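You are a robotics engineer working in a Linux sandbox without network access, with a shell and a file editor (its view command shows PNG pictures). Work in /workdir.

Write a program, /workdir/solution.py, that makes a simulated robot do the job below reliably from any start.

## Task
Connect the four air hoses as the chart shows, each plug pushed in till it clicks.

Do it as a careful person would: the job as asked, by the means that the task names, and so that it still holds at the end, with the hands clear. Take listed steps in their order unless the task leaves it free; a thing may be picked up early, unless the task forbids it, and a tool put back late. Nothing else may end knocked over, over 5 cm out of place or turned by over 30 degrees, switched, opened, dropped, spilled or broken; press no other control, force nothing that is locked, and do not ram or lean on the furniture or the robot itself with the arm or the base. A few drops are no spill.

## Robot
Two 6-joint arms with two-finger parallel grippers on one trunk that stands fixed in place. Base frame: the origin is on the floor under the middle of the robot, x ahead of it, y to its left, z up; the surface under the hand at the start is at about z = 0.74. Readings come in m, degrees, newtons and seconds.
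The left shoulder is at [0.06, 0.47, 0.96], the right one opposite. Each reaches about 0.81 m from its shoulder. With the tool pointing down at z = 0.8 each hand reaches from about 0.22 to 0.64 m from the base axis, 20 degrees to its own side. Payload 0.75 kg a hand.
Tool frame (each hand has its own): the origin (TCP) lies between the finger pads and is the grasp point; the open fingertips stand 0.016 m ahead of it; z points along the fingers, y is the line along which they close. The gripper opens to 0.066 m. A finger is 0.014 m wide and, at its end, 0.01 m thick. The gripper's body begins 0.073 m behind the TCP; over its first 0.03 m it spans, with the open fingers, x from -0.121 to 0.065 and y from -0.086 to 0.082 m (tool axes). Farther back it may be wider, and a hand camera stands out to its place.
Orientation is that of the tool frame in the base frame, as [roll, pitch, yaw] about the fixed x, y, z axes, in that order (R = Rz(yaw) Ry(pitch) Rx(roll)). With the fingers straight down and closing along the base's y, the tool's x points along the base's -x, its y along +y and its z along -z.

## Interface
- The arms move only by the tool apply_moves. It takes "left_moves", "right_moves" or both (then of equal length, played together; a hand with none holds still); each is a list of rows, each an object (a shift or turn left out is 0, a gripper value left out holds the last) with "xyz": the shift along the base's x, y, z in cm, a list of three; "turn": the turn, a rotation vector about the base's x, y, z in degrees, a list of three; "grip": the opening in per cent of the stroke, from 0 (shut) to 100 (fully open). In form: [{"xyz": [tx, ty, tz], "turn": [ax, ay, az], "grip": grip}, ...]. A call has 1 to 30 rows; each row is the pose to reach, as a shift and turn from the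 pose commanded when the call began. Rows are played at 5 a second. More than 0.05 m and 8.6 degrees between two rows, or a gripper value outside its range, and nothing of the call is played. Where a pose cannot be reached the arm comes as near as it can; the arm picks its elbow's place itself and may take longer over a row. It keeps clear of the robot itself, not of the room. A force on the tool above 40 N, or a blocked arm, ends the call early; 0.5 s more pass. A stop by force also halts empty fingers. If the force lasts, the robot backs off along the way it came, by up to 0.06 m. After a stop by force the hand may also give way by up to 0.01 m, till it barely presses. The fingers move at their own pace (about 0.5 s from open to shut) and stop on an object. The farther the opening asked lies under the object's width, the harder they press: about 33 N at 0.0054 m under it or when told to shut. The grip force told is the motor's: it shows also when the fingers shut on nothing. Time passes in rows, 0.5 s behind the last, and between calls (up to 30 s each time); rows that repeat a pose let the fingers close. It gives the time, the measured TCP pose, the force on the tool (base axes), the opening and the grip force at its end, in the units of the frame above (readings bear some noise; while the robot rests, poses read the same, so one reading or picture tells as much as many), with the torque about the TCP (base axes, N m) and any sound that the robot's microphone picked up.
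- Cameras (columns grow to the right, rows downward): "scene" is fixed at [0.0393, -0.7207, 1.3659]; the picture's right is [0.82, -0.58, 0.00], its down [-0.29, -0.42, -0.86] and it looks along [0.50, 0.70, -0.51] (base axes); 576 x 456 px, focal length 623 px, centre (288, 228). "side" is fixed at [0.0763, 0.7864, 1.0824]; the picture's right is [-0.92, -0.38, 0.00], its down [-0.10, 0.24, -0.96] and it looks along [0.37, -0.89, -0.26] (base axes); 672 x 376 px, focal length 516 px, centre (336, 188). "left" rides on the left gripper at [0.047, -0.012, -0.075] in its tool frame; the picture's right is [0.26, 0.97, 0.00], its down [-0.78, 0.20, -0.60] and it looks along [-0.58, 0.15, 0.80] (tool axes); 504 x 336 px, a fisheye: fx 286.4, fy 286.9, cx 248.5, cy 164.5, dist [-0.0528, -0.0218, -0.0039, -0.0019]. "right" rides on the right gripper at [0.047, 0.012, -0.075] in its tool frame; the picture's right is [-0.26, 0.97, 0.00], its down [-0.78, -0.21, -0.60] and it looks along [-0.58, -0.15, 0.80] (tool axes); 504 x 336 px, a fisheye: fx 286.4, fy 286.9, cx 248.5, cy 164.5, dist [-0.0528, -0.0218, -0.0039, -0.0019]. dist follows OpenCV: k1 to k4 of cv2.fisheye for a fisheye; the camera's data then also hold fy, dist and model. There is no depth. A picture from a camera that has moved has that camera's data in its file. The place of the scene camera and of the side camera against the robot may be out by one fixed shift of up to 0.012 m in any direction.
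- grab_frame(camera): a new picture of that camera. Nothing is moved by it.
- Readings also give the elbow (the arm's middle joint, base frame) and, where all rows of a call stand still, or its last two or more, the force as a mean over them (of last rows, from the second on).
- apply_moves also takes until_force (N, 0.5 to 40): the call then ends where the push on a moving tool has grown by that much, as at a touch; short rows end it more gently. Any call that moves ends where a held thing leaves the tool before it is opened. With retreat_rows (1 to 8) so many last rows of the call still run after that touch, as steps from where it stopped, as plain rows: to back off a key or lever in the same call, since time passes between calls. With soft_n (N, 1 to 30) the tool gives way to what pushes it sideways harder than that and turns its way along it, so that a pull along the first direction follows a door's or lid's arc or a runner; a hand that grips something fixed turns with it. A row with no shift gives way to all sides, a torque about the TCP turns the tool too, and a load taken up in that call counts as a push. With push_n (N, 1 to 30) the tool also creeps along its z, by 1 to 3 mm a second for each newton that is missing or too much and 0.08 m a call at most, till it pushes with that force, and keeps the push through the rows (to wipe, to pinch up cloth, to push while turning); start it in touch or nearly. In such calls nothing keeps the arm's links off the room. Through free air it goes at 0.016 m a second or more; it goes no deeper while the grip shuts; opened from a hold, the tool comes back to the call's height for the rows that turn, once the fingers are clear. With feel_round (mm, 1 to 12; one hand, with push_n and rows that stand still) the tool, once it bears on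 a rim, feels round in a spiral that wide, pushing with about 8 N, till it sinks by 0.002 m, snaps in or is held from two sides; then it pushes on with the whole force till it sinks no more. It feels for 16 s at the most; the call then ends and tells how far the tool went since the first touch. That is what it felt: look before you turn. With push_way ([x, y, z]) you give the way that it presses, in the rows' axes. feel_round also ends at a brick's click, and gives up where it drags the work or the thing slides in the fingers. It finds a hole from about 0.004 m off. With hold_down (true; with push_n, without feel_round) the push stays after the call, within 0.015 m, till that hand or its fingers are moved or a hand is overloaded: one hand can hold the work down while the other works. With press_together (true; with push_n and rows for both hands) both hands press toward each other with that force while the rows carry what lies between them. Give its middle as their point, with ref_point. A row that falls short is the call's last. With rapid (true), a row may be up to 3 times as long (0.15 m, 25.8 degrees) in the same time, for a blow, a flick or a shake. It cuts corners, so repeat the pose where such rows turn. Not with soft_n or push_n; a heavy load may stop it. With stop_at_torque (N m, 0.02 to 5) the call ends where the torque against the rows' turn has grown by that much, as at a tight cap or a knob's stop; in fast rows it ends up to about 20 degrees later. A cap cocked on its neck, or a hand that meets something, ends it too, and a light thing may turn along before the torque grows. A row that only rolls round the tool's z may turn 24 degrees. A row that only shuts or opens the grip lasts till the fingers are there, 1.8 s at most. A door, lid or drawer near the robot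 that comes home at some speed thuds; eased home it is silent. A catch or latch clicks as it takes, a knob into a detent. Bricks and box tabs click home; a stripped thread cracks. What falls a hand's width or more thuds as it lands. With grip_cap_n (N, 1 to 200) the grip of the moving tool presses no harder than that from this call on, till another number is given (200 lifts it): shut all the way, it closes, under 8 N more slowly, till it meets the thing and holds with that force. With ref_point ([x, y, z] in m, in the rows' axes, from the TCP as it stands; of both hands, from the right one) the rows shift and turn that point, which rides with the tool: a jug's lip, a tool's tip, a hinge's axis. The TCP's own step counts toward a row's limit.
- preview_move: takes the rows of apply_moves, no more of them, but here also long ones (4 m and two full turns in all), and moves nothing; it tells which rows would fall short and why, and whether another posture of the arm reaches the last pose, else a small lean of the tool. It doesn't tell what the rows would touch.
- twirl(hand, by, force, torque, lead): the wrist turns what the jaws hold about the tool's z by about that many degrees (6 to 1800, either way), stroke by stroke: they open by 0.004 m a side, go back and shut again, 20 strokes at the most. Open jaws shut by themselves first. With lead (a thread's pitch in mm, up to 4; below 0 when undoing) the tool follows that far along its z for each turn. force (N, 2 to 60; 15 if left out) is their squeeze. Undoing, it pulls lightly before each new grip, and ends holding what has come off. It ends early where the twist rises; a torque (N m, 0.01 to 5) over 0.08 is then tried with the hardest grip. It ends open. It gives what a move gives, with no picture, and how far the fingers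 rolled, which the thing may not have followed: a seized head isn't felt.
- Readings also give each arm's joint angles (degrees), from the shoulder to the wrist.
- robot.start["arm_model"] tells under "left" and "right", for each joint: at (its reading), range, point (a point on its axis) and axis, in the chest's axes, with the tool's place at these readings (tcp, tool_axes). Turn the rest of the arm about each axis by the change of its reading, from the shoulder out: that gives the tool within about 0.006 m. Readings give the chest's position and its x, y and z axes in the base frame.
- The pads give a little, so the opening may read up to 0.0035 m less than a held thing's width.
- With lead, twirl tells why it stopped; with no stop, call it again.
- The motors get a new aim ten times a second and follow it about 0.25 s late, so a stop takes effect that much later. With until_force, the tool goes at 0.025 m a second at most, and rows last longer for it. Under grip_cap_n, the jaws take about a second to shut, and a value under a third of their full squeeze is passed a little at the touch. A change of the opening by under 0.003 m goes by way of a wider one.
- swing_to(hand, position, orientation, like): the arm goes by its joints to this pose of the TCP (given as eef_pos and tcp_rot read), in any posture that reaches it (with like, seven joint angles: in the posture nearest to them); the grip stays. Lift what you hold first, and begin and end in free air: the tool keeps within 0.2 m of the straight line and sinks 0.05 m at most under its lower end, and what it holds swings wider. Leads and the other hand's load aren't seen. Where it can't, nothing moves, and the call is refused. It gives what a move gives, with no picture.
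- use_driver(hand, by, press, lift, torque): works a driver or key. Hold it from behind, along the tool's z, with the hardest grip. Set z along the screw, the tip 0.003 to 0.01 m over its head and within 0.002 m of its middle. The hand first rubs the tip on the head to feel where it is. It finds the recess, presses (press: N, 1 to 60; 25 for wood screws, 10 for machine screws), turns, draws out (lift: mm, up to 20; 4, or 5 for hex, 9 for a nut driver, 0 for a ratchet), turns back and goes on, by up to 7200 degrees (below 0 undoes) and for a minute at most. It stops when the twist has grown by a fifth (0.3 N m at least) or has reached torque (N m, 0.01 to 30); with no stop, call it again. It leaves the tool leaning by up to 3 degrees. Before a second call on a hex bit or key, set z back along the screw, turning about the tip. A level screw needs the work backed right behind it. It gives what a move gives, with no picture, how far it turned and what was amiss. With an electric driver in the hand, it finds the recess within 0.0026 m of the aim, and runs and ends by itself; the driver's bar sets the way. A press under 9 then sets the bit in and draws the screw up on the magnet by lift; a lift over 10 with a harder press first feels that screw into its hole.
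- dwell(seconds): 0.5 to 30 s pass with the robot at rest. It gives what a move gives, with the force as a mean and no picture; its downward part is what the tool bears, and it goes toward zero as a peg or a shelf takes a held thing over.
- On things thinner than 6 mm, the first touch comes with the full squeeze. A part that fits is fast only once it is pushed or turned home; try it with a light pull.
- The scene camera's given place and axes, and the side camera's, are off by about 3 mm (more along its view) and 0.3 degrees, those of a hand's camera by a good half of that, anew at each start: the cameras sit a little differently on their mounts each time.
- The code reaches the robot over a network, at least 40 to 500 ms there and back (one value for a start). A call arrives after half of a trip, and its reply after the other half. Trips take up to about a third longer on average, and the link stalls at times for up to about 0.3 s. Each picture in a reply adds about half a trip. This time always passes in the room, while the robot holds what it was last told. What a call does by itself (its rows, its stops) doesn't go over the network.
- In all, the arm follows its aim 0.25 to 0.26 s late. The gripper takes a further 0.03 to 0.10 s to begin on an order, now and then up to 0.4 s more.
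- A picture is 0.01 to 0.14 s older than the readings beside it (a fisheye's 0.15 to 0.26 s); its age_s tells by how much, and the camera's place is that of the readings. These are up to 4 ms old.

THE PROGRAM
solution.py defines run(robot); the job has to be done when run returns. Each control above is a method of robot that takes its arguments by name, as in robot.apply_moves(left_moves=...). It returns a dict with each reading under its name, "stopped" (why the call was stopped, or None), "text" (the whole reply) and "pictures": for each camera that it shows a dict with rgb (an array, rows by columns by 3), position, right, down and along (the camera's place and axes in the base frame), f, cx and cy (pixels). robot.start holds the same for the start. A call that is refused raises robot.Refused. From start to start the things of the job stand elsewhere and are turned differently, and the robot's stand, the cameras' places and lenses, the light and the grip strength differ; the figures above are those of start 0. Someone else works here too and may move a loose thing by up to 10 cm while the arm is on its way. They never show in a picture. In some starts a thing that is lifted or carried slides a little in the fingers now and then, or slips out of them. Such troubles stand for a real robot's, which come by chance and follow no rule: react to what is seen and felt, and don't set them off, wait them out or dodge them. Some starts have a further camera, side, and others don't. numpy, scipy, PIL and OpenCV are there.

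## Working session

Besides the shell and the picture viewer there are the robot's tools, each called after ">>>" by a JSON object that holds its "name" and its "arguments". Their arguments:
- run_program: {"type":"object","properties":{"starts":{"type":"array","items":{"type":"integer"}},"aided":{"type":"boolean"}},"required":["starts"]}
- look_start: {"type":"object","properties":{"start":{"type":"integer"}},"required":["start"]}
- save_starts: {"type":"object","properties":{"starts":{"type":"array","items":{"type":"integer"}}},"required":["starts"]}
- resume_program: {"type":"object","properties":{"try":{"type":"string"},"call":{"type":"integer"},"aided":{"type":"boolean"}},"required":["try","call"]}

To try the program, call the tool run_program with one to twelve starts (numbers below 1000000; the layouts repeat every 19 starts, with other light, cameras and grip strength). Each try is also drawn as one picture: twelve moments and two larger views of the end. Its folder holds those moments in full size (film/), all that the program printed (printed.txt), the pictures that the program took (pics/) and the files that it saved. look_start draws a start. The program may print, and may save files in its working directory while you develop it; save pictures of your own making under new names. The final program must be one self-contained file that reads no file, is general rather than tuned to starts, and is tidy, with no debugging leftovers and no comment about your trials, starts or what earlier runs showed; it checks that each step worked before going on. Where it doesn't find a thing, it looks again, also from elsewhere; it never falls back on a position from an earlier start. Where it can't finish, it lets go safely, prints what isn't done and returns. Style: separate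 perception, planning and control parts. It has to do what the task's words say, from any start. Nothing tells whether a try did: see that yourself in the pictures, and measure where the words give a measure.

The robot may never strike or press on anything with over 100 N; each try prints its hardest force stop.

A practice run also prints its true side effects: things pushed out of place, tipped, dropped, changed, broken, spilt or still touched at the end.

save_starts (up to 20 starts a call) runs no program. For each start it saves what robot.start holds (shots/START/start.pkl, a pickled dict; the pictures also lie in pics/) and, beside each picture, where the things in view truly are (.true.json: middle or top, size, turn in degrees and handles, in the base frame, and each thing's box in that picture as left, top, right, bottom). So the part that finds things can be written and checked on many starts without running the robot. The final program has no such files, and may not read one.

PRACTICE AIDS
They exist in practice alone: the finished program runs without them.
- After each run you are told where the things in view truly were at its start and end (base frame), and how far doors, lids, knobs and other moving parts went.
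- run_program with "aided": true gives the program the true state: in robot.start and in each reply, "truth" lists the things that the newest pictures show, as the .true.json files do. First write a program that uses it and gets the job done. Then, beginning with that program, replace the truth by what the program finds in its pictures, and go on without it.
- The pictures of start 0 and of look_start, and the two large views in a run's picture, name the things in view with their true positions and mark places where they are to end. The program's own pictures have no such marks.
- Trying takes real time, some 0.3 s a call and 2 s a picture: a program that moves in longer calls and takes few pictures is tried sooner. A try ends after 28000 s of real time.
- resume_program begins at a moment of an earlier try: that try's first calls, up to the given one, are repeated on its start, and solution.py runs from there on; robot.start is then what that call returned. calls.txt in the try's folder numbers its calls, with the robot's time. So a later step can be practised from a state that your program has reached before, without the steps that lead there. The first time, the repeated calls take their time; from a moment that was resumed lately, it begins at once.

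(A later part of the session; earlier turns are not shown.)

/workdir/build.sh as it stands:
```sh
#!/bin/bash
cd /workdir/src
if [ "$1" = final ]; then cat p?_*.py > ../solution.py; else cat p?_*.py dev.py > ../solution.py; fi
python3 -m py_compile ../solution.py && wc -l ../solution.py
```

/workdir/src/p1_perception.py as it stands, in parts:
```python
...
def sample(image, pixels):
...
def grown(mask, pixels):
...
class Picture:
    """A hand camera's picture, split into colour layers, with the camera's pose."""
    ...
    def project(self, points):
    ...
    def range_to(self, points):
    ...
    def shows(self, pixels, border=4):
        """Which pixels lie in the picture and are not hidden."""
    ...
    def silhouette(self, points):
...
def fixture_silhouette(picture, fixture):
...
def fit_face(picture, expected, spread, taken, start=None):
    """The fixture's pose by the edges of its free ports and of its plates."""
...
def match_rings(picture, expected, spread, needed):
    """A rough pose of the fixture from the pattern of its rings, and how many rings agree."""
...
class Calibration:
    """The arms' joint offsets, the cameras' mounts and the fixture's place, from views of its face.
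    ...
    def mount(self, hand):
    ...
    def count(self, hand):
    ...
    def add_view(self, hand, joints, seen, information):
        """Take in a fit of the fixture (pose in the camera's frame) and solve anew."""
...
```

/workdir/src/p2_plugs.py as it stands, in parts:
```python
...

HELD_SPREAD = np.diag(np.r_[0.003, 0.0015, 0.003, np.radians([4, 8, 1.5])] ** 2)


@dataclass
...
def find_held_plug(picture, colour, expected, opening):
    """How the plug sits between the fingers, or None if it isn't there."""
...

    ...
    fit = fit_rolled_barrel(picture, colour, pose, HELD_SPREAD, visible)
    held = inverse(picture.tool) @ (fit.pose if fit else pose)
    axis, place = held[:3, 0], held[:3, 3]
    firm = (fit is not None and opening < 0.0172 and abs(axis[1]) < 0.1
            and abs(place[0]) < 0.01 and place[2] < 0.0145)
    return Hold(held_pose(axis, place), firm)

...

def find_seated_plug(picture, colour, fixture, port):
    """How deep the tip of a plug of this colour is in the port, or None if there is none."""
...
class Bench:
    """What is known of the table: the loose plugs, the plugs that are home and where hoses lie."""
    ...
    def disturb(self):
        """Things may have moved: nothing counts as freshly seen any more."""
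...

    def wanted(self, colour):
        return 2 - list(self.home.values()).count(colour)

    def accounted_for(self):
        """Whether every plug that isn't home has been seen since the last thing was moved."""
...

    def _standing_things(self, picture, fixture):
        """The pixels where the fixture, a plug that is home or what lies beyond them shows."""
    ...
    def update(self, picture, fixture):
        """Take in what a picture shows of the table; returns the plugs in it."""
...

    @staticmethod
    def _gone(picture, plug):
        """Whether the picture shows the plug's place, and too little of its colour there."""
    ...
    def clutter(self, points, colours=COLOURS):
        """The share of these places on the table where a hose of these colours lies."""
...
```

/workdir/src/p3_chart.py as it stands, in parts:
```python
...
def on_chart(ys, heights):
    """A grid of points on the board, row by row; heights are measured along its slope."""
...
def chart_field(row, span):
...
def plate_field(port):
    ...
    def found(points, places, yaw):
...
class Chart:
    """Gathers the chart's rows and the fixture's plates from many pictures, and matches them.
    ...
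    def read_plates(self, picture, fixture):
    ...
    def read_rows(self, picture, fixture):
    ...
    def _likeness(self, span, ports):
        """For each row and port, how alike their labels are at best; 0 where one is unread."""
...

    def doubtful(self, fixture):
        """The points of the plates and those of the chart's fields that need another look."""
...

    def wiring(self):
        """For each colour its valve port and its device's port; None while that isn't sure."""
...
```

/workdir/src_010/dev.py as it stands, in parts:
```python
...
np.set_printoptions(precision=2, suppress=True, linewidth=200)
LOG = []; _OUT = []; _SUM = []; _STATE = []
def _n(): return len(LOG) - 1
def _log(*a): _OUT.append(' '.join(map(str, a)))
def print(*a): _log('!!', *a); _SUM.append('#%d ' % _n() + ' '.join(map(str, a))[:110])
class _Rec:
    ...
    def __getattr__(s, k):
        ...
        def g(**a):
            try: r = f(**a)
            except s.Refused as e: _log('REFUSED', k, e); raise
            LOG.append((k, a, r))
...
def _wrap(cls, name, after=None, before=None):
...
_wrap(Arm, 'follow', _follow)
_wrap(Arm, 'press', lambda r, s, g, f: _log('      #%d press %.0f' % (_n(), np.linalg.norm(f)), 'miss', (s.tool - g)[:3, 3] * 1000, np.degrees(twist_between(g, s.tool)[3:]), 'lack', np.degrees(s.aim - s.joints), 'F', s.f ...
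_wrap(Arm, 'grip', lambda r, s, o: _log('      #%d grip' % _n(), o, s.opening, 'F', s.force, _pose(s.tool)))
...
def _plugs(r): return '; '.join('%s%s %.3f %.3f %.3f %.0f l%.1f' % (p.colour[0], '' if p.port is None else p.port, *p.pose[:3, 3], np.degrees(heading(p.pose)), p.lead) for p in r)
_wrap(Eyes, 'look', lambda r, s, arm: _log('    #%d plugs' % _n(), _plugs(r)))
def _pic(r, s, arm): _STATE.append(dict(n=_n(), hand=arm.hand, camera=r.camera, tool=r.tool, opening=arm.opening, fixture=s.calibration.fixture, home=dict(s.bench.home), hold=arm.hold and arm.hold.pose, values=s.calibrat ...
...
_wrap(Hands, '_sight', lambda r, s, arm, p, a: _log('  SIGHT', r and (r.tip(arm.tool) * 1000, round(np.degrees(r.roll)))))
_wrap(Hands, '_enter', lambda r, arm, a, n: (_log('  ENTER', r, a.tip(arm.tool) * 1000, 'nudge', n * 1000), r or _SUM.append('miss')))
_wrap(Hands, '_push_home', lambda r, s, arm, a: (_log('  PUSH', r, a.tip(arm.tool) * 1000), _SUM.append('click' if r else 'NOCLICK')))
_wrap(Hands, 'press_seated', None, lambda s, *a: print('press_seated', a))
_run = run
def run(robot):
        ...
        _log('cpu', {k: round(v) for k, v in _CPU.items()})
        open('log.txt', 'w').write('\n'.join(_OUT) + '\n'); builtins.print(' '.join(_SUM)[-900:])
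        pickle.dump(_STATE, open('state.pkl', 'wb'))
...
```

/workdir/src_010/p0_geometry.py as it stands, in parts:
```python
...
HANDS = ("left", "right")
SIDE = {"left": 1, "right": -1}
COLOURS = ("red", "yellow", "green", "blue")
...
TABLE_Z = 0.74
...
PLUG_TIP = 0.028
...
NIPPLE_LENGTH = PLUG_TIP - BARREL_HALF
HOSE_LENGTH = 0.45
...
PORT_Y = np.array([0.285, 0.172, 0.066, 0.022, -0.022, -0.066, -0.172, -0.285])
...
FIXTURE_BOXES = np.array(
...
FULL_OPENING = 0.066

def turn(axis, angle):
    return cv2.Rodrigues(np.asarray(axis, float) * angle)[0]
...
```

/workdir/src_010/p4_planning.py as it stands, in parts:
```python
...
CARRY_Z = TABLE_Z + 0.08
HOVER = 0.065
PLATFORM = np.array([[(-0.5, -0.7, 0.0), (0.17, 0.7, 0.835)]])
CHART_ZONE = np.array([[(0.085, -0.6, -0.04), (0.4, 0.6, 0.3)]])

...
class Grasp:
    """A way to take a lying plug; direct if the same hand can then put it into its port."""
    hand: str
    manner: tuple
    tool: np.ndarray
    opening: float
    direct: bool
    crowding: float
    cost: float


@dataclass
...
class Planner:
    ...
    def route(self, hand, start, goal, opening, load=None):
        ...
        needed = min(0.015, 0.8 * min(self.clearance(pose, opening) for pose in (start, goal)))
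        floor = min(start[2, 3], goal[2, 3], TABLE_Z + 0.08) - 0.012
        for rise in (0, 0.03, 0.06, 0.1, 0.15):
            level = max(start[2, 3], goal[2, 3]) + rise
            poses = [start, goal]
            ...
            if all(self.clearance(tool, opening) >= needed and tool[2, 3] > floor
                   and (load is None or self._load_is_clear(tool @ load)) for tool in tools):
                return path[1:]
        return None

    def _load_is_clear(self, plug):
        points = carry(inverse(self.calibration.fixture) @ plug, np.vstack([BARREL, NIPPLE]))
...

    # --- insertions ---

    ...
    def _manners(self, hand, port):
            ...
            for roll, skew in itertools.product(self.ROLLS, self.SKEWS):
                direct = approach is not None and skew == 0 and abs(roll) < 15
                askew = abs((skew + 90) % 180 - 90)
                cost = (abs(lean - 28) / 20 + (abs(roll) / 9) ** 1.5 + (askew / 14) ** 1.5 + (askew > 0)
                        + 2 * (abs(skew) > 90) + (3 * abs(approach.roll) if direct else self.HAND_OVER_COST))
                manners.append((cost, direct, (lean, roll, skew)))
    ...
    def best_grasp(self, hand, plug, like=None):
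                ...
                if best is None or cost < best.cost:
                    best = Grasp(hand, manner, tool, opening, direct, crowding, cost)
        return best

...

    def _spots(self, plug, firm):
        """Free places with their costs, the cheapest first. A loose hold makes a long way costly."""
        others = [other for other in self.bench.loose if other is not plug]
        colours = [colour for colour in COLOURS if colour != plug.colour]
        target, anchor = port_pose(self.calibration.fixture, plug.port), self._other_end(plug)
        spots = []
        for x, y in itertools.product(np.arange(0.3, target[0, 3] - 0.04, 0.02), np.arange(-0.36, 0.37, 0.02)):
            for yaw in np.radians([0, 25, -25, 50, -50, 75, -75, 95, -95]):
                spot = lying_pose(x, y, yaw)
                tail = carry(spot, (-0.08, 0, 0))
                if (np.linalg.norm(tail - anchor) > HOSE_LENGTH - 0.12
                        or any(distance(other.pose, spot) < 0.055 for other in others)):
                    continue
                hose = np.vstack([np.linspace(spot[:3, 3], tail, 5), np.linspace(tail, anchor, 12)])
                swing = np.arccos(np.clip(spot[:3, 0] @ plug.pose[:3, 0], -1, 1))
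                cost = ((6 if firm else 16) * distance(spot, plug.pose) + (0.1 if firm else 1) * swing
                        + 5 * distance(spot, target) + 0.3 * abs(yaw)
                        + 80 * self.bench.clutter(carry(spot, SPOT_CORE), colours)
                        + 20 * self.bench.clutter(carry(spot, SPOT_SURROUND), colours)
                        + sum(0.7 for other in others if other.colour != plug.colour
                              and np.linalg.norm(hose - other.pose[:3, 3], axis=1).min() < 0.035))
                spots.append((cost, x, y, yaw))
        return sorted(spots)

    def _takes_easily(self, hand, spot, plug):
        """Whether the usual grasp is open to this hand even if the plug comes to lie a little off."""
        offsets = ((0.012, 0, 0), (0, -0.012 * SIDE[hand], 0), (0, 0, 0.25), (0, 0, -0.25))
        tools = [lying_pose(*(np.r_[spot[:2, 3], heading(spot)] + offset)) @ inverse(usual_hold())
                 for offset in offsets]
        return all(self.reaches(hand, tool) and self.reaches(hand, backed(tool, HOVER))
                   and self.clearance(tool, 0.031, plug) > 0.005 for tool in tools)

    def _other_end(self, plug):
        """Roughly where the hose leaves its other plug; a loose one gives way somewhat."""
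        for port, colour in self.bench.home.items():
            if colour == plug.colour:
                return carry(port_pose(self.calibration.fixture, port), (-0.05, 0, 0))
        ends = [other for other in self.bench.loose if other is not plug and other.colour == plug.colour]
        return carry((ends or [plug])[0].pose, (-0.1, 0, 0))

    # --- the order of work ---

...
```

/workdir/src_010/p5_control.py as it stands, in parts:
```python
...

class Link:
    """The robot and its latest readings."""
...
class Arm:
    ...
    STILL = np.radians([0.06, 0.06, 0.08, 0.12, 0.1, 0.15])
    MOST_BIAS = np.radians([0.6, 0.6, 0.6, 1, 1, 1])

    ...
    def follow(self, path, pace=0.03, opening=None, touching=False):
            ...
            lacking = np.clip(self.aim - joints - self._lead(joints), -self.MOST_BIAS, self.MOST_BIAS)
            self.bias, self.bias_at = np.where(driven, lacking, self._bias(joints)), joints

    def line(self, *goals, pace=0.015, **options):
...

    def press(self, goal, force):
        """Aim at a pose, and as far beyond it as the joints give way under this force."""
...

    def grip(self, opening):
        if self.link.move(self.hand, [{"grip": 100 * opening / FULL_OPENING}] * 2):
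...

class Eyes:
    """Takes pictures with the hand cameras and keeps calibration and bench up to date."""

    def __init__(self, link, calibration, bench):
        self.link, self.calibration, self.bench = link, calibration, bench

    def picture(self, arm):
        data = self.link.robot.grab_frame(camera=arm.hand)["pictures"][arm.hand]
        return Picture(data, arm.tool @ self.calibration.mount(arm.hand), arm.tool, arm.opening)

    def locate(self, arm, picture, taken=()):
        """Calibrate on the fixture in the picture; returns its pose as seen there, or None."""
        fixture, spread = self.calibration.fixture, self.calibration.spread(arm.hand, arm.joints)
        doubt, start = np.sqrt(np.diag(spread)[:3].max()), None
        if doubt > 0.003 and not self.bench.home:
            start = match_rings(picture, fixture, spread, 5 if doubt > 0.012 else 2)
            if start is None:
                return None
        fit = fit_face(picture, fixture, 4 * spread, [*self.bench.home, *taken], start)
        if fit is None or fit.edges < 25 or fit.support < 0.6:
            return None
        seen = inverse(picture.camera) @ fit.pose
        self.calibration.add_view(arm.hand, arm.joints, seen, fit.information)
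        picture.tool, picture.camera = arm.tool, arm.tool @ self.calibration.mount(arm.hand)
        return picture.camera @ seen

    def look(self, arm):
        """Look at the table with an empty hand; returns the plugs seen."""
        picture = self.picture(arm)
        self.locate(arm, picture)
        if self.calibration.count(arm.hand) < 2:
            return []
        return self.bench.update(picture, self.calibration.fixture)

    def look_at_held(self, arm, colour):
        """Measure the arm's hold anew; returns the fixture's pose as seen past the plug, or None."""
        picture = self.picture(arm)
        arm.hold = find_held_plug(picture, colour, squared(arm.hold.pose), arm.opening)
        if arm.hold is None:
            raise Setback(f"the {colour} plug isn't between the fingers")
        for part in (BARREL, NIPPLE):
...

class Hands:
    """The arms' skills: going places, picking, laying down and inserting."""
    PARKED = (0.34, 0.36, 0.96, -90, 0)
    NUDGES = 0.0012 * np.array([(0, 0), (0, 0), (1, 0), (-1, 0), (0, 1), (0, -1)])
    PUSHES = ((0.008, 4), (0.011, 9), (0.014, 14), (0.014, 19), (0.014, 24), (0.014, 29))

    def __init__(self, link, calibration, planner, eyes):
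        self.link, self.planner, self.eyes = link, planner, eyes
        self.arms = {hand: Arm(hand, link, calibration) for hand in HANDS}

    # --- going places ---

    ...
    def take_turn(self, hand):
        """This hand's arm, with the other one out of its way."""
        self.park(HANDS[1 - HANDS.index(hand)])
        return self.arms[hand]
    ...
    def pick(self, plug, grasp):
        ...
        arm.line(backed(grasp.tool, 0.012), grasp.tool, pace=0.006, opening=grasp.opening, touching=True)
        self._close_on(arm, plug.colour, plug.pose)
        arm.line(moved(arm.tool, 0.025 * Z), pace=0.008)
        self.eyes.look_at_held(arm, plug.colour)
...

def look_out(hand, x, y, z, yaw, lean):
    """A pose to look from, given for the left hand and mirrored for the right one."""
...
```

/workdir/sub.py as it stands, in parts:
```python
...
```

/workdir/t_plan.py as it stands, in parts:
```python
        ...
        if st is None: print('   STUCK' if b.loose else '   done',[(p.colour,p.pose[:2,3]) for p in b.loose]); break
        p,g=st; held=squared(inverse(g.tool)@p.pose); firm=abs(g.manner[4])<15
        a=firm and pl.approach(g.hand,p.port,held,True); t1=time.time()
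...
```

```bash
cd /workdir; python3 - <<'E'
from sub import *
# ---------------- p2
sub('p2','''    held = inverse(picture.tool) @ (fit.pose if fit else pose)
    axis, place = held[:3, 0], held[:3, 3]
    firm = (fit is not None and opening < 0.0172 and abs(axis[1]) < 0.1
            and abs(place[0]) < 0.01 and place[2] < 0.0145)
''','''    held = inverse(picture.tool) @ (fit.pose if fit else pose)
    axis, place = held[:3, 0], eye + BLUR_GROWTH * (held[:3, 3] - eye)
    firm = (fit is not None and opening < 0.0174 and abs(axis[1]) < 0.1
            and abs(place[0]) < 0.012 and place[2] < 0.017)
''')
sub('p2','''HELD_SPREAD = np.diag(np.r_[0.003, 0.0015, 0.003, np.radians([4, 8, 1.5])] ** 2)
''','''HELD_SPREAD = np.diag(np.r_[0.003, 0.0015, 0.003, np.radians([4, 8, 1.5])] ** 2)
BLUR_GROWTH = 1.013  # A barrel's outline shows this much too large, and so too near.
''')
sub('p2','''    def wanted(self, colour):
''','''    def seat(self, port, colour):
        self.loose = [plug for plug in self.loose if plug.port != port]
        self.home[port] = colour

    def wanted(self, colour):
''')
# ---------------- p4
sub('p4','''    """A way to take a lying plug; direct if the same hand can then put it into its port."""
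    hand: str
    manner: tuple
    tool: np.ndarray
    opening: float
''','''    """A way to take a lying plug; direct if the same hand can then put it into its port.

    The fingers go round the plug at the pose tool; half shut, they can sink to the pose sunk.
    """
    hand: str
    manner: tuple
    tool: np.ndarray
    sunk: np.ndarray
    opening: float
''')
sub('p4','''HOVER = 0.065
''','''HOVER = 0.065
HALF_SHUT = 0.019
''')
sub('p4','''        floor = min(start[2, 3], goal[2, 3], TABLE_Z + 0.08) - 0.012
''','''        floor = min(start[2, 3], goal[2, 3], TABLE_Z + 0.08) - 0.012
        spare = min(0.004, *(self._load_clearance(pose, load) - 0.001 for pose in (start, goal)))
''')
sub('p4','''                   and (load is None or self._load_is_clear(tool @ load)) for tool in tools):
''','''                   and self._load_clearance(tool, load) > spare for tool in tools):
''')
between('p4','    def _load_is_clear','    # --- insertions','''    def _load_clearance(self, tool, load):
        if load is None:
            return np.inf
        points = carry(inverse(self.calibration.fixture) @ tool @ load, np.vstack([BARREL, NIPPLE]))
        return gap_to_boxes(points, FIXTURE_BOXES)

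''')
sub('p4',"skew == 0 and abs(roll) < 15","skew == 0 and abs(roll) < 22")
sub('p4',"+ 2 * (abs(skew) > 90)","+ 6 * (abs(skew) > 90)")
sub('p4','''                    best = Grasp(hand, manner, tool, opening, direct, crowding, cost)
''','''                    sunk = grasping_pose(plug.pose, HALF_SHUT, *np.radians(angles), rise - 0.001)
                    best = Grasp(hand, manner, tool, sunk, opening, direct, crowding, cost)
''')
between('p4','    def _spots','    def _takes_easily','''    def _spots(self, plug, firm):
        """Free places with their costs, the cheapest first. A loose hold makes a long way costly."""
        others = [other for other in self.bench.loose if other is not plug]
        colours = [colour for colour in COLOURS if colour != plug.colour]
        target = port_pose(self.calibration.fixture, plug.port)
        spots = []
        for x, y in itertools.product(np.arange(0.3, target[0, 3] - 0.015, 0.015),
                                      np.arange(-0.36, 0.37, 0.015)):
            yaw, strain = self._at_rest(plug, lying_pose(x, y, 0)[:3, 3])
            spot = lying_pose(x, y, yaw)
            if strain > 10 or any(self._in_the_way(other, plug, spot) for other in others):
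                continue
            hose = carry(spot, np.outer(np.linspace(-0.14, 0, 12), X))
            cost = ((6 if firm else 16) * distance(spot, plug.pose) + 5 * distance(spot, target) + strain
                    + 80 * self.bench.clutter(carry(spot, SPOT_CORE), colours)
                    + 20 * self.bench.clutter(carry(spot, SPOT_SURROUND), colours)
                    + sum(1.5 for other in others if other.colour != plug.colour
                          and np.linalg.norm(hose - other.pose[:3, 3], axis=1).min() < 0.035))
            spots.append((cost, x, y, yaw))
        return sorted(spots)

    def _at_rest(self, plug, place):
        """The heading that its hose gives a plug laid down here, and a cost for bending or stretching it."""
        fixture = self.calibration.fixture
        for port, colour in self.bench.home.items():
            if colour == plug.colour:
                chord = place - carry(port_pose(fixture, port), (-0.035, 0, 0))
                length, way = np.linalg.norm(chord[:2]), np.sign(PORT_Y[plug.port] - PORT_Y[port])
                bend = np.radians(np.interp(length, (0.14, 0.22), (90, 60)))
                strain = 60 * max(0, 0.19 - length, length - (HOSE_LENGTH - 0.12))
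                return (np.arctan2(chord[1], chord[0]) - way * bend,
                        strain if way * chord[1] > 0 else np.inf)
        ahead, aside, _ = carry(inverse(plug.pose), place)
        return heading(plug.pose) + np.arctan2(aside, 0.2 + ahead), 15 * max(0, -ahead)

    @staticmethod
    def _in_the_way(other, plug, spot):
        """Whether another plug lies by the spot or, on the same hose, may be dragged there."""
        ahead, aside, _ = carry(inverse(other.pose), spot[:3, 3])
        dragged = other.pose[:3, 0] @ (spot - plug.pose)[:3, 3] * (other.colour == plug.colour)
        nearest = np.clip(ahead, min(0, dragged), max(0, dragged))
        return np.hypot(ahead, aside) < 0.05 or np.hypot(ahead - nearest, aside) < 0.035

''')
between('p4','    def _other_end','    # --- the order','')
# ---------------- p5
sub('p5',"MOST_BIAS = np.radians([0.6, 0.6, 0.6, 1, 1, 1])","MOST_BIAS = np.radians([0.6, 0.6, 0.6, 0.2, 0.8, 0.2])")
sub('p5','''            self.bias, self.bias_at = np.where(driven, lacking, self._bias(joints)), joints
''','''            known = self._bias(joints)
            self.bias, self.bias_at = known + 0.7 * driven * (lacking - known), joints
''')
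between('p5','    def press(self, goal','    def grip','''    def press(self, *stages):
        """For each pose and force: aim at the pose, and as far beyond as the joints give under the force."""
        self._find_aim()
        aims = []
        for goal, force in stages:
            joints = self.calibration.joints(self.hand, goal)
            give = self.chain.torques(joints, force) / self.STIFFNESS
            aims.append(joints + self._lead(joints) + self._bias(joints) + give)
        self._play(aims, 0.008, None)

    def relax(self, goal):
        self.ways = np.zeros(6)
        self.press((goal, np.zeros(3)))

''')
between('p5','class Eyes:','class Hands:','''class Eyes:
    """Takes pictures with the hand cameras and keeps calibration, chart and bench up to date."""

    MOST_VIEWS = 24

    def __init__(self, link, calibration, chart, bench):
        self.link, self.calibration, self.chart, self.bench = link, calibration, chart, bench
        self.blanks = {hand: Picture(link.robot.start["pictures"][hand], calibration.mount(hand),
                                     np.eye(4), FULL_OPENING) for hand in HANDS}

    def picture(self, arm):
        data = self.link.robot.grab_frame(camera=arm.hand)["pictures"][arm.hand]
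        return Picture(data, arm.tool @ self.calibration.mount(arm.hand), arm.tool, arm.opening)

    def imagine(self, hand, tool):
        """A picture that tells what would be in view from this pose, past the open fingers."""
        self.blanks[hand].camera = tool @ self.calibration.mount(hand)
        return self.blanks[hand]

    def locate(self, arm, picture, taken=()):
        """The fixture's pose as the picture shows it, or None; an empty hand calibrates on it."""
        fixture, spread = self.calibration.fixture, self.calibration.spread(arm.hand, arm.joints)
        doubt, start = np.sqrt(np.diag(spread)[:3].max()), None
        if doubt > 0.003 and not self.bench.home:
            start = match_rings(picture, fixture, spread, 5 if doubt > 0.012 else 2)
            if start is None:
                return None
        fit = fit_face(picture, fixture, 4 * spread, [*self.bench.home, *taken], start)
        if fit is None or fit.edges < 25 or fit.support < 0.6:
            return None
        seen = inverse(picture.camera) @ fit.pose
        if not arm.hold and self.calibration.count(arm.hand) < self.MOST_VIEWS:
            self.calibration.add_view(arm.hand, arm.joints, seen, fit.information)
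            picture.tool, picture.camera = arm.tool, arm.tool @ self.calibration.mount(arm.hand)
        return picture.camera @ seen

    def look(self, arm, plates=False, rows=False):
        """Look at the table, and read the plates or the chart's rows if told; returns the plugs seen."""
        picture = self.picture(arm)
        seen = self.locate(arm, picture)
        if plates and seen is not None:
            self.chart.read_plates(picture, seen)
        if rows and self.calibration.count(arm.hand):
            self.chart.read_rows(picture, self.calibration.fixture)
        if self.calibration.count(arm.hand) < 2:
            return []
        return self.bench.update(picture, self.calibration.fixture)

    def look_at_held(self, arm, colour):
        """Measure the arm's hold anew; returns the fixture's pose as seen past the plug, or None."""
        picture = self.picture(arm)
        arm.hold = find_held_plug(picture, colour, squared(arm.hold.pose), arm.opening)
        if arm.hold is None:
            raise Setback(f"the {colour} plug isn't between the fingers")
        for part in (BARREL, NIPPLE):
            picture.hidden |= grown(picture.silhouette(carry(picture.tool @ arm.hold.pose, part)), 3)
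        return self.locate(arm, picture)

    def look_at_ports(self, arm, colours):
        """For those of the ports that are well in view: how deep a plug of its colour is in, or None."""
        picture = self.picture(arm)
        seen = self.locate(arm, picture, colours)
        fixture = self.calibration.fixture if seen is None else seen
        return {port: find_seated_plug(picture, colour, fixture, port)
                for port, colour in colours.items() if shows_port(picture, fixture, port)}


''')
sub('p2','''def find_seated_plug(''','''def shows_port(picture, fixture, port):
    """Whether a plug in this port would show near, whole and from the side."""
    pose = port_pose(fixture, port)
    sight = carry(inverse(pose), picture.camera[:3, 3])
    return (np.linalg.norm(sight) < 0.24 and abs(unit(sight)[0]) < 0.85
            and picture.shows(picture.project(carry(pose, BARREL))).mean() > 0.8)


def find_seated_plug(''')
between('p5','    NUDGES =','    def __init__(self, link, calibration, planner','''    NUDGES = 0.0013 * np.array([(0, 0), (0, 0), (0, 1), (0, -1), (1, 0), (-1, 0)])
    # Depths of the tip and forces along the port. A light push from the first touch on lets the
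    # tip slide into the bore; a bare feed would let the soft waist carry it off sideways.
    FEEDS = ((-0.002, 1.5), (-0.0015, 3), (-0.0005, 4), (0.0005, 4), (0.0015, 4.5), (0.003, 5),
             (0.005, 5), (0.007, 5))
    PUSHES = ((0.011, 9), (0.014, 14), (0.014, 19), (0.014, 24), (0.014, 29))

''')
sub('p5','''        self.arms = {hand: Arm(hand, link, calibration) for hand in HANDS}
''','''        self.arms = {hand: Arm(hand, link, calibration) for hand in HANDS}
        self.clicked = set()
''')
sub('p5','''        self._close_on(arm, plug.colour, plug.pose)
        arm.line(moved''','''        if distance(grasp.tool, grasp.sunk) > 0.0015:
            arm.line(grasp.sunk, opening=HALF_SHUT, touching=True)
        self._close_on(arm, plug.colour, plug.pose)
        arm.line(moved''')
between('p5','    @staticmethod\n    def let_go','def look_out','''    def put_back(self, arm, plug, origin):
        """Lay a held plug down where it came from; if it is at a port, draw it away first."""
        tip = carry(inverse(self.planner.calibration.fixture) @ arm.tool @ arm.hold.pose, PLUG_TIP * X)
        if tip[0] > -0.012 and abs(tip[2]) < 0.02:
            arm.line(moved(arm.tool, -(tip[0] + STAND_OFF) * X), pace=0.006)
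        self.lay_down(arm, plug, lying_pose(*origin[:2, 3], heading(origin)))

    @staticmethod
    def let_go(arm):
        arm.hold = None
        arm.grip(0.026)
        arm.line(backed(arm.tool, 0.045))

    # --- inserting ---

    def insert(self, arm, plug, planned):
        """Bring the held plug to its port and push it home; returns whether it is in the port."""
        approach = arm.hold.firm and self.planner.approach(arm.hand, plug.port, arm.hold.pose, planned)
        if approach:
            self._carry(arm, approach.tool(-STAND_OFF), CARRY_Z)
        for nudge in self.NUDGES:
            approach = approach and self._sight(arm, plug, approach)
            if approach:
                arm.line(approach.tool(-0.007, nudge), pace=0.008)
                approach = self._sight(arm, plug, approach)
            if not approach:
                return False
            if self._enter(arm, approach, nudge):
                self._push_home(arm, approach)
                return True
            arm.line(approach.tool(-0.02), pace=0.006)
        return False

    def _sight(self, arm, plug, earlier):
        """The approach anew, by plug and port as one picture shows them."""
        seen = self.eyes.look_at_held(arm, plug.colour)
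        approach = arm.hold.firm and self.planner.approach(arm.hand, plug.port, arm.hold.pose,
                                                           True, earlier.roll)
        if approach:
            mouths = [carry(fixture, PORT_Y[plug.port] * Y)
                      for fixture in (approach.fixture, earlier.fixture if seen is None else seen)]
            approach.fixture = moved(approach.fixture, mouths[1] - mouths[0])
        return approach

    def _enter(self, arm, approach, nudge):
        """Feed the tip in; returns whether it went into the bore."""
        arm.line(approach.tool(-0.0028, nudge), pace=0.0025, touching=True)
        arm.press(*[(approach.tool(depth, nudge), force * approach.fixture[:3, 0])
                    for depth, force in self.FEEDS])
        return approach.tip(arm.tool)[0] > 0.0045

    def _push_home(self, arm, approach):
        """Push harder by steps until the plug clicks."""
        for depth, force in self.PUSHES:
            try:
                arm.press((approach.tool(depth), force * approach.fixture[:3, 0]))
            except Setback:
                break
            if self.link.heard_click() or np.linalg.norm(arm.force) > 35:
                break
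        if self.link.heard_click():
            self.clicked.add(approach.port)
        arm.relax(approach.tool(min(approach.tip(arm.tool)[0], NIPPLE_LENGTH)))

    def press_seated(self, port, colour, depth):
        """Take hold of a plug that sits in its port, and push it on."""
        for hand in HANDS:
            approach = self.planner.approach(hand, port, usual_hold())
            if approach:
                arm, tool = self.take_turn(hand), approach.tool(depth)
                self.go(arm, backed(tool, HOVER), 0.03)
                arm.line(backed(tool, 0.02))
                arm.line(tool, pace=0.006)
                try:
                    self._close_on(arm, colour, tool @ approach.held)
                    self._push_home(arm, approach)
                finally:
                    self.let_go(arm)
                return


''')
E
cat > src/p6_job.py <<'E'
# ======================================================================================
# Job
# ======================================================================================

OVERVIEWS = ((0.33, 0.1, 1.0, 0, 38), (0.33, -0.02, 1.0, 0, 38), (0.33, 0.2, 1.02, 0, 38),
             (0.37, 0.08, 0.97, 0, 42))
LOOK_OUTS = (Hands.PARKED, (0.34, 0.2, 0.95, -85, 0), (0.34, 0.12, 0.95, 80, 0),
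             (0.34, 0.3, 0.95, 80, 0), (0.24, 0.12, 0.98, 0, -5), (0.25, 0.3, 0.97, 0, -5),
             (0.26, 0.02, 0.96, 0, 0), (0.32, 0.06, 0.94, 0, 12), (0.32, 0.2, 0.94, 0, 12),
             (0.32, 0.34, 0.94, 0, 12))
HOME_DEPTH = NIPPLE_LENGTH - 0.003
MOST_STEPS = 40


def calibration_poses(hand, fixture):
    """Poses that show the fixture's face from near by and from several sides."""
    side = SIDE[hand]
    for back, y, z, yaw, lean, roll in ((0.15, 0.14, 0.93, 0, 32, 0), (0.11, 0.12, 0.86, 30, 30, 0),
                                        (0.12, 0.1, 0.85, -75, 25, 15), (0.09, 0.17, 0.85, -40, 25, -10),
                                        (0.08, 0.06, 0.84, 0, 30, -15), (0.09, 0.27, 0.84, 0, 32, 5)):
        place = (fixture[0, 3] - back, side * max(0.02, y + side * fixture[1, 3]), z)
        yield frame(tool_axes(*np.radians([side * yaw, lean, side * roll])), place)


class Job:
    def __init__(self, robot):
        self.link = Link(robot)
        start = robot.start
        chest = frame(nearest_rotation(np.array(start["chest axes"]).T), start["chest position"])
        chains = {hand: Chain(start["arm_model"][hand], chest) for hand in HANDS}
        mounts = {}
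        for hand in HANDS:
            data = start["pictures"][hand]
            axes = nearest_rotation(np.array([data["right"], data["down"], data["along"]]).T)
            mounts[hand] = inverse(self.link.read_pose(hand)) @ frame(axes, data["position"])
        self.calibration, self.chart, self.bench = Calibration(chains, mounts), Chart(), Bench()
        self.planner = Planner(self.calibration, self.bench)
        self.eyes = Eyes(self.link, self.calibration, self.chart, self.bench)
        self.hands = Hands(self.link, self.calibration, self.planner, self.eyes)
        self.pressed_again = set()

    # --- looking ---

    def stand(self, hand, pose):
        """The arm, brought to this pose with open fingers; None if it doesn't get there."""
        arm = self.hands.arms[hand]
        twist = twist_between(arm.tool, pose)
        if np.linalg.norm(twist[:3]) < 0.02 and np.linalg.norm(twist[3:]) < 0.15:
            return arm
        if self._is_free(hand, pose) and attempt(
                lambda: self.hands.go(self.hands.take_turn(hand), pose, FULL_OPENING)):
            return arm
        return None

    def _is_free(self, hand, pose):
        return self.planner.reaches(hand, pose) and self.planner.clearance(pose, FULL_OPENING) > 0.025

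    def look_from(self, hand, pose, **reading):
        arm = self.stand(hand, pose)
        if arm:
            self.eyes.look(arm, **reading)

    def _views(self, places):
        views = [(hand, look_out(hand, *place)) for hand in HANDS for place in places]
        return [view for view in views if self._is_free(*view)]

    def _face_views(self, *stands):
        """Views toward the fixture from all along it; a stand is distance, height and lean."""
        return self._views([(self.calibration.fixture[0, 3] - back, y, z, yaw, lean)
                            for back, z, lean in stands
                            for y in np.arange(-0.08, 0.4, 0.04) for yaw in (0, -20)])

    def _take_best(self, views, worth):
        """Take out the view whose picture is worth the most, less the effort of getting there."""
        def promise(view):
            hand, pose = view
            other = self.hands.arms[other_hand(hand)]
            effort = distance(self.hands.arms[hand].tool, pose)
            if effort > 0.02:
                effort += distance(other.tool, look_out(other.hand, *Hands.PARKED))
            return worth(self.eyes.imagine(hand, pose)) - effort

        return views.pop(np.argmax([promise(view) for view in views]))

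    def calibrate(self, hand):
        """Look at the fixture from several sides; returns whether it was seen often enough."""
        for place in OVERVIEWS:
            self.look_from(hand, look_out(hand, *place), plates=True, rows=True)
            if self.calibration.count(hand):
                break
        for _ in range(2):
            for pose in calibration_poses(hand, self.calibration.fixture):
                if self.calibration.count(hand):
                    self.look_from(hand, pose, plates=True)
            if self.calibration.count(hand) >= 4:
                return True
        return False

    def read_chart(self):
        """The wiring, after as many looks at chart and plates as it takes; None if it stays unsure."""
        views = self._face_views((0.1, 0.86, 32), (0.16, 0.99, 38), (0.16, 1.06, 38))
        for _ in range(14):
            if self.chart.wiring():
                break
            fixture = self.calibration.fixture
            view = self._take_best(views, self.chart.worth_of_pictures(fixture))
            self.look_from(*view, plates=True, rows=True)
        return self.chart.wiring()

    def survey(self, most_views):
        """Look over the table until all loose plugs are seen."""
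        views = self._views(LOOK_OUTS)
        for _ in range(min(most_views, len(views))):
            if self.bench.accounted_for():
                return
            self.look_from(*self._take_best(views, self.bench.worth_of_pictures(self.calibration.fixture)))

    def inspect(self, colours):
        """Look at all of these ports and note which of them hold their plugs."""
        views, unseen = self._face_views((0.1, 0.89, 26)), dict(colours)
        for _ in range(8):
            if not unseen:
                return
            arm = self.stand(*self._take_best(views, lambda picture: sum(
                shows_port(picture, self.calibration.fixture, port) for port in unseen)))
            for port in self.check_ports(arm, unseen) if arm else ():
                del unseen[port]

    def check_ports(self, arm, colours):
        """Note which of these ports hold their plugs; returns the ports that were in view.

        A plug that sits short of home, or wasn't heard to click, is pushed once more.
        """
        depths = self.eyes.look_at_ports(arm, colours)
        for port, depth in depths.items():
            self.bench.home.pop(port, None)
            if depth is None:
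                continue
            sure = depth > HOME_DEPTH and port in self.hands.clicked
            if not sure and port not in self.pressed_again:
                self.pressed_again.add(port)
                attempt(lambda: self.hands.press_seated(port, colours[port], depth))
            self.bench.seat(port, colours[port])
        return list(depths)

    # --- working ---

    def work(self, plug, grasp):
        """Take a plug and put it into its port or, if this hand can't, lay it down for a better grasp."""
        arm, origin = self.hands.arms[grasp.hand], plug.pose
        self.planner.handed_over = None
        if not attempt(lambda: self._place(arm, plug, grasp)):
            self.planner.failures.append(grasp.manner)
            holds = arm.hold and arm.opening > 0.012
            if not (holds and attempt(lambda: self.hands.put_back(arm, plug, origin))):
                attempt(lambda: self.hands.let_go(arm))
        self.bench.disturb()
        if distance(arm.tool, port_pose(self.calibration.fixture, plug.port)) < 0.07:
            self.check_ports(arm, {plug.port: plug.colour})

    def _place(self, arm, plug, grasp):
        self.hands.pick(plug, grasp)
        if self.hands.insert(arm, plug, grasp.direct):
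            self.bench.seat(plug.port, plug.colour)
            self.hands.let_go(arm)
            return
        if grasp.direct:
            self.planner.failures.append(grasp.manner)
        spot = self.planner.best_spot(plug, arm.hand, arm.hold)
        if spot is None:
            raise Setback(f"there is no place to hand the {plug.colour} plug over")
        self.hands.lay_down(arm, plug, spot)
        self.planner.handed_over = plug.port

    def connect(self, wiring):
        """Work plug by plug until an inspection finds all of them home, or nothing more can be done."""
        colours = {port: colour for colour, ports in wiring.items() for port in ports}
        for _ in range(MOST_STEPS):
            self.survey(4)
            step = self.planner.next_step(wiring)
            if step is None:
                self.inspect(colours)
                self.bench.disturb()
                self.survey(2 * len(LOOK_OUTS))
                step = self.planner.next_step(wiring)
            if step is None:
                break
            self.work(*step)
        for port, colour in colours.items():
            if port not in self.bench.home:
                print(f"Not done: a {colour} plug isn't in port {port + 1} from the left.")
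            elif port not in self.hands.clicked:
                print(f"Not sure: the {colour} plug in port {port + 1} from the left wasn't heard to click.")

    def run(self):
        if not all(self.calibrate(hand) for hand in HANDS):
            print("Not done: no hose is connected, as the valve block and the devices weren't found.")
        elif not self.read_chart():
            print("Not done: no hose is connected, as the chart couldn't be read.")
        else:
            self.connect(self.chart.wiring())
        for hand in HANDS:
            attempt(lambda: self.hands.park(hand))


def run(robot):
    Job(robot).run()
E
python3 - <<'E'
from sub import *
sub('p5','''class Link:''','''def attempt(step):
    """Do a step; returns whether it worked, and tells why if it didn't."""
    try:
        step()
    except Setback as setback:
        print(f"Setback: {setback}.")
        return False
    return True


class Link:''')
sub('p5',"HANDS[1 - HANDS.index(hand)]","other_hand(hand)")
sub('p0','''def turn(axis, angle):''','''def other_hand(hand):
    return HANDS[1 - HANDS.index(hand)]


def turn(axis, angle):''')
sub('p2','''    def _standing_things(self''','''    def worth_of_pictures(self, fixture):
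        """A function that tells how much a picture would add about the loose plugs."""
        stale = [plug.pose[:3, 3] for plug in self.loose if plug not in self.fresh]
        missing = sum(map(self.wanted, COLOURS)) - len(self.loose)
        cells = self.grid[::8, ::8][~self.surveyed[::8, ::8]]
        cells = cells[(np.abs(cells[:, 0] - fixture[0, 3] + 0.15) < 0.15) & (np.abs(cells[:, 1]) < 0.45)]
        points = np.vstack([*stale, cells])
        weights = np.r_[np.ones(len(stale)), np.full(len(cells), (0.1 + missing) / 400)]
        return lambda picture: weights @ (picture.shows(picture.project(points), 14)
                                          & (picture.range_to(points) < 0.46))

    def _standing_things(self''')
between('p3','    def doubtful','    def wiring','''    def _doubtful(self):
        """The plates and the fields that are unread or, if none is, those that are like no other."""
        ports, fields = [], []
        for span, column_ports, _ in self.COLUMNS:
            weak = self._likeness(span, column_ports) < 0.85
            fields += [(row, span) for row in self.ROWS if weak[row].all()]
            ports += [port for port, column in zip(column_ports, weak.T) if column.all()]
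        unread = [[name for name in names if name not in self.labels] for names in (ports, fields)]
        return unread if any(unread) else (ports, fields)

    def worth_of_pictures(self, fixture):
        """A function that tells how much a picture would add to the reading."""
        ports, fields = self._doubtful()
        plates = [carry(fixture, plate_field(port)[::10, ::10]) for port in ports]
        fields = [carry(self.pose, chart_field(*name)[::7, ::7]) for name in fields]
        bars = carry(self.pose, on_chart(np.linspace(*CHART_BAR, 10), CHART_ROWS))

        def worth(picture):
            def clear(points, covered):
                pixels = picture.project(points)
                return picture.shows(pixels, 10) & (sample(covered, pixels) == 0)

            fingers = grown(picture.hidden, 10) * 1.0
            blocked = fingers + fixture_silhouette(picture, fixture)
            value = sum(0.12 / picture.range_to(plate).max() for plate in plates if clear(plate, fingers).all())
            if clear(bars, blocked).mean(axis=1).min() > 0.25:
                value += sum(clear(field, blocked).mean() ** 8 for field in fields)
            return value

        return worth

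''')
E
python3 - <<'E'
from sub import *
sub('dev',"_wrap(Arm, 'press', lambda r, s, g, f: _log('      #%d press %.0f' % (_n(), np.linalg.norm(f)), 'miss', (s.tool - g)[:3, 3] * 1000, np.degrees(twist_between(g, s.tool)[3:]),","_wrap(Arm, 'press', lambda r, s, *st: _log('      #%d press %.0f' % (_n(), np.linalg.norm(st[-1][1])), 'miss', (s.tool - st[-1][0])[:3, 3] * 1000, np.degrees(twist_between(st[-1][0], s.tool)[3:]),")
sub('dev',"lambda r, s, arm: _log('    #%d plugs' % _n(), _plugs(r)))","lambda r, s, arm, **k: _log('    #%d plugs' % _n(), _plugs(r), ('chart', s.chart.pose[:2, 3], len(s.chart.labels)) if k else ''))")
sub('dev',"lambda r, arm, a, n: (_log('  ENTER'","lambda r, s, arm, a, n: (_log('  ENTER'")
sub('dev',"(_log('  PUSH', r, a.tip(arm.tool) * 1000), _SUM.append('click' if r else 'NOCLICK'))","(_log('  PUSH', a.port in s.clicked, a.tip(arm.tool) * 1000), _SUM.append('click' if a.port in s.clicked else 'NOCLICK'))")
sub('dev',"_run = run","""_wrap(Job, 'read_chart', lambda r, s: (_log('CHART #%d' % _n(), r, '\\n', np.hstack([s.chart._likeness(sp, ports) for sp, ports, _ in s.chart.COLUMNS])), _SUM.append('chart#%d' % _n() + ('' if r == {'yellow': (2, 6), 'green': (3, 7), 'blue': (4, 0), 'red': (5, 1)} else ' WRONG'))))
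_wrap(Job, 'inspect', None, lambda s, c: (_log('INSPECT #%d' % _n()), _SUM.append('inspect')))
_wrap(Job, '_take_best')
_run = run""")
sub('dev',"""            try: r = f(**a)
""","""            if LOG[-1][2].get('time_s', 0) > _CAP and k == 'apply_moves': raise SystemError('time cap')
            try: r = f(**a)
""")
sub('dev',"LOG = [];","_CAP = 950\nLOG = [];")
sub('dev',"builtins.print(' '.join(_SUM)[-900:])","builtins.print(' '.join(_SUM)[-700:], 't=%.0f' % max(r.get('time_s', 0) for _, _, r in LOG))")
E
sed -i "s/^    print('layout'.*/    print('layout',n,cal.fixture[:2,3],len(job._views(LOOK_OUTS)),[sum(job._is_free(h,p) for p in calibration_poses(h,cal.fixture)) for h in HANDS],len(job._face_views((0.1,0.89,26))))/; /_promise/d; s/firm=abs(g.manner\[4\])<15/firm=abs(g.manner[4])<22/" t_plan.py
./build.sh; (python3 t_plan.py 0 1 2 3 4 5 6 7 8 9 > /tmp/a.txt &  python3 t_plan.py 10 11 12 13 14 15 16 17 18 > /tmp/b.txt; wait); cat /tmp/a.txt /tmp/b.txt | grep -v "0, 0) [0-9.]* True" | cut -c1-200
```

```text
2113 ../solution.py
layout 0 [0.51 0.  ] 20 [np.int64(6), np.int64(6)] 44
   green [ 0.47 -0.18] 107 (7, 'right', 0.031, 28, -14, -15) 8.0 False roll 0  0.7s 0.0s
   red [0.44 0.11] -115 (1, 'left', 0.031, 16, 21, 0) 4.2 True roll 0  0.3s 0.0s
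   blue [0.27 0.14] -76 (4, 'left', 0.031, 35, -7, 0) 1.0 True roll 0  0.1s 0.0s
   done []
layout 1 [0.51 0.1 ] 20 [np.int64(6), np.int64(6)] 44
   green [ 0.47 -0.09] 90 (7, 'right', 0.031, 28, -14, 0) 1.9 True roll 0  0.3s 0.0s
   red [0.46 0.24] -86 (1, 'left', 0.031, 28, 21, 0) 3.6 True roll 0  0.4s 0.0s
   green [ 0.42 -0.09] 90 (3, 'right', 0.031, 28, 0, 0) 4.0 False roll None ('spot', array([0.47, 0.06]), 28) 0.1s 0.4s
   done []
layout 2 [ 0.51 -0.05] 20 [np.int64(6), np.int64(6)] 44
   red [0.45 0.15] -64 (1, 'left', 0.031, 22, 7, 0) 1.0 True roll 0  0.4s 0.0s
   blue [ 0.43 -0.03] -106 (0, 'left', 0.031, 28, 14, 0) 1.9 True roll 0  0.2s 0.0s
   red [0.4  0.13] -68 (5, 'left', 0.031, 28, 0, 0) 4.0 False roll None ('spot', array([ 0.45, -0.07]), -23) 0.2s 0.3s
   done []
layout 3 [0.51 0.  ] 20 [np.int64(6), np.int64(6)] 44
   green [ 0.47 -0.09] 85 (7, 'right', 0.024, 16, -7, 0) 1.9 True roll 0  0.4s 0.0s
   done []
layout 4 [ 0.51 -0.1 ] 20 [np.int64(6), np.int64(6)] 44
   green [ 0.43 -0.26] 108 (7, 'right', 0.031, 28, -14, 0) 2.4 True roll -8  0.4s 0.0s
   blue [0.27 0.04] -80 (4, 'left', 0.031, 22, 0, 0) 4.3 False roll None ('spot', array([ 0.38, -0.06]), -48) 0.1s 0.6s
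   done []
layout 5 [0.51 0.05] 20 [np.int64(6), np.int64(6)] 44
   red [0.48 0.17] -111 (1, 'left', 0.031, 35, -21, 180) 13.9 False roll None ('spot', array([0.38, 0.21]), -141) 2.0s 0.4s
   red [0.43 0.19] -112 (5, 'left', 0.031, 16, 14, 0) 3.4 True roll -8  0.4s 0.0s
   yellow [ 0.29 -0.14] 66 (2, 'right', 0.031, 16, 0, 0) 4.6 False roll None ('spot', array([0.39, 0.06]), 40) 0.1s 0.2s
   done []
layout 6 [0.51 0.05] 20 [np.int64(6), np.int64(6)] 44
   red [0.45 0.23] -71 (1, 'left', 0.031, 28, 7, 0) 0.7 True roll 0  0.3s 0.0s
   yellow [ 0.27 -0.14] 124 (2, 'right', 0.031, 28, 0, 0) 4.0 False roll None ('spot', array([0.39, 0.06]), 40) 0.2s 0.2s
   done []
layout 7 [0.51 0.05] 20 [np.int64(6), np.int64(6)] 44
   green [ 0.47 -0.17] 71 (7, 'right', 0.031, 16, -21, 0) 4.2 True roll 0  0.4s 0.0s
   blue [0.46 0.06] -66 (0, 'left', 0.031, 22, 14, 0) 2.2 True roll 0  0.3s 0.0s
   yellow [ 0.29 -0.09] 103 (2, 'right', 0.031, 28, 0, 0) 4.0 False roll None ('spot', array([0.39, 0.06]), 40) 0.1s 0.3s
   done []
layout 8 [ 0.51 -0.05] 20 [np.int64(6), np.int64(6)] 44
   green [ 0.44 -0.15] 133 (7, 'right', 0.031, 8, -14, 0) 6.9 False roll None ('spot', array([ 0.36, -0.22]), 162) 0.6s 0.4s
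   blue [0.25 0.05] -92 (4, 'left', 0.031, 35, -7, 0) 1.9 True roll -16  0.3s 0.0s
   done []
layout 9 [0.56 0.  ] 20 [np.int64(6), np.int64(6)] 42
   green [ 0.52 -0.12] 113 (7, 'right', 0.024, 8, -21, 0) 9.2 False roll None ('spot', array([ 0.41, -0.16]), 143) 0.8s 0.5s
   yellow [ 0.47 -0.05] 102 (6, 'right', 0.031, 28, -7, 0) 0.7 True roll 0  0.2s 0.0s
   green [ 0.47 -0.14] 112 (3, 'right', 0.031, 28, -14, 0) 2.8 True roll 16  0.4s 0.0s
   yellow [ 0.41 -0.06] 102 (2, 'right', 0.031, 28, 0, 0) 4.0 False roll 30  0.3s 0.0s
   red [0.41 0.1 ] -61 (5, 'left', 0.031, 28, 0, 0) 4.0 False roll -30  0.2s 0.0s
   done []
layout 10 [ 0.51 -0.1 ] 20 [np.int64(6), np.int64(6)] 44
   green [ 0.45 -0.24] 101 (7, 'right', 0.031, 35, 0, -30) 8.5 False roll -8  0.8s 0.0s
   red [0.38 0.05] -76 (5, 'left', 0.031, 28, 0, 0) 4.0 False roll None ('spot', array([ 0.32, -0.16]), -61) 0.1s 0.2s
   done []
layout 11 [0.56 0.  ] 20 [np.int64(6), np.int64(6)] 42
   red [0.49 0.17] -97 (1, 'left', 0.028, 28, 7, 0) 1.9 True roll 0  0.6s 0.0s
   green [ 0.49 -0.06] 121 (7, 'right', 0.031, 22, -21, 0) 3.9 True roll 0  0.2s 0.0s
   red [0.43 0.18] -97 (5, 'left', 0.031, 28, 0, 0) 4.0 False roll -30  0.3s 0.0s
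   yellow [ 0.3  -0.09] 102 (2, 'right', 0.031, 28, 0, 0) 4.0 False roll 30  0.1s 0.0s
   done []
layout 12 [0.56 0.  ] 20 [np.int64(6), np.int64(6)] 42
   red [0.52 0.19] -87 (1, 'left', 0.031, 16, 14, 0) 2.5 True roll 0  0.5s 0.0s
   red [0.46 0.19] -87 (5, 'left', 0.031, 28, 0, 0) 4.0 False roll -30  0.3s 0.0s
   yellow [ 0.34 -0.21] 107 (2, 'right', 0.031, 28, 0, 0) 4.0 False roll 30  0.3s 0.0s
   done []
layout 13 [ 0.51 -0.05] 20 [np.int64(6), np.int64(6)] 44
   red [0.47 0.12] -77 (1, 'left', 0.028, 22, 14, 0) 3.4 True roll 0  0.4s 0.0s
   red [0.41 0.12] -78 (5, 'left', 0.031, 28, 0, 0) 4.0 False roll None ('spot', array([ 0.44, -0.06]), -23) 0.2s 0.3s
   done []
layout 14 [ 0.51 -0.1 ] 20 [np.int64(6), np.int64(6)] 44
   green [ 0.47 -0.13] 101 (7, 'right', 0.028, 8, -21, 0) 9.8 False roll None ('spot', array([ 0.38, -0.21]), 138) 1.0s 0.4s
   red [0.45 0.1 ] -67 (1, 'left', 0.031, 28, 7, 0) 0.7 True roll 0  0.4s 0.0s
   red [0.39 0.08] -67 (5, 'left', 0.031, 28, 0, 0) 4.0 False roll None ('spot', array([ 0.39, -0.12]), -43) 0.2s 0.3s
   done []
layout 15 [0.56 0.  ] 20 [np.int64(6), np.int64(6)] 42
   red [0.52 0.15] -77 (1, 'left', 0.028, 22, 21, 0) 5.1 True roll 0  0.5s 0.0s
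   red [0.47 0.14] -77 (5, 'left', 0.031, 28, 0, 0) 4.0 False roll -30  0.3s 0.0s
   yellow [ 0.4  -0.22] 103 (2, 'right', 0.031, 28, 0, 0) 4.0 False roll 30  0.3s 0.0s
   done []
layout 16 [ 0.51 -0.05] 20 [np.int64(6), np.int64(6)] 44
   red [0.48 0.1 ] -107 (1, 'left', 0.031, 8, 28, 15) 12.6 False roll False ('spot', array([0.38, 0.14]), -136) 2.4s 0.4s
   green [ 0.46 -0.21] 108 (7, 'right', 0.031, 35, -7, -30) 9.2 False roll 0  1.0s 0.0s
   red [0.42 0.1 ] -110 (5, 'left', 0.031, 8, 7, 0) 5.7 False roll None ('spot', array([ 0.36, -0.06]), -52) 0.6s 0.3s
   done []
layout 17 [0.56 0.  ] 20 [np.int64(6), np.int64(6)] 42
   red [0.52 0.18] -94 (1, 'left', 0.031, 28, 28, 0) 9.5 False roll False ('spot', array([0.42, 0.14]), -115) 1.0s 0.5s
   red [0.47 0.18] -94 (5, 'left', 0.031, 28, 0, 0) 4.0 False roll -30  0.3s 0.0s
   green [ 0.35 -0.04] 67 (3, 'right', 0.031, 35, 7, 0) 1.5 True roll 8  0.1s 0.0s
   yellow [ 0.33 -0.19] 58 (2, 'right', 0.031, 16, 0, 0) 4.6 False roll None ('spot', array([0.38, 0.08]), 58) 0.3s 2.0s
   blue [0.32 0.11] -62 (4, 'left', 0.031, 35, -7, 0) 1.9 True roll -8  0.2s 0.0s
   done []
layout 18 [ 0.51 -0.1 ] 20 [np.int64(6), np.int64(6)] 44
   red [0.48 0.12] -80 (1, 'left', 0.031, 16, 28, 0) 10.1 False roll False ('spot', array([0.39, 0.08]), -102) 1.1s 0.3s
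   red [0.43 0.12] -75 (5, 'left', 0.031, 28, 0, 0) 4.0 False roll None ('spot', array([ 0.36, -0.09]), -49) 0.2s 0.2s
   blue [ 0.28 -0.05] -110 (4, 'right', 0.031, 22, -7, 0) 1.0 True roll 0  0.1s 0.0s
   done []
```

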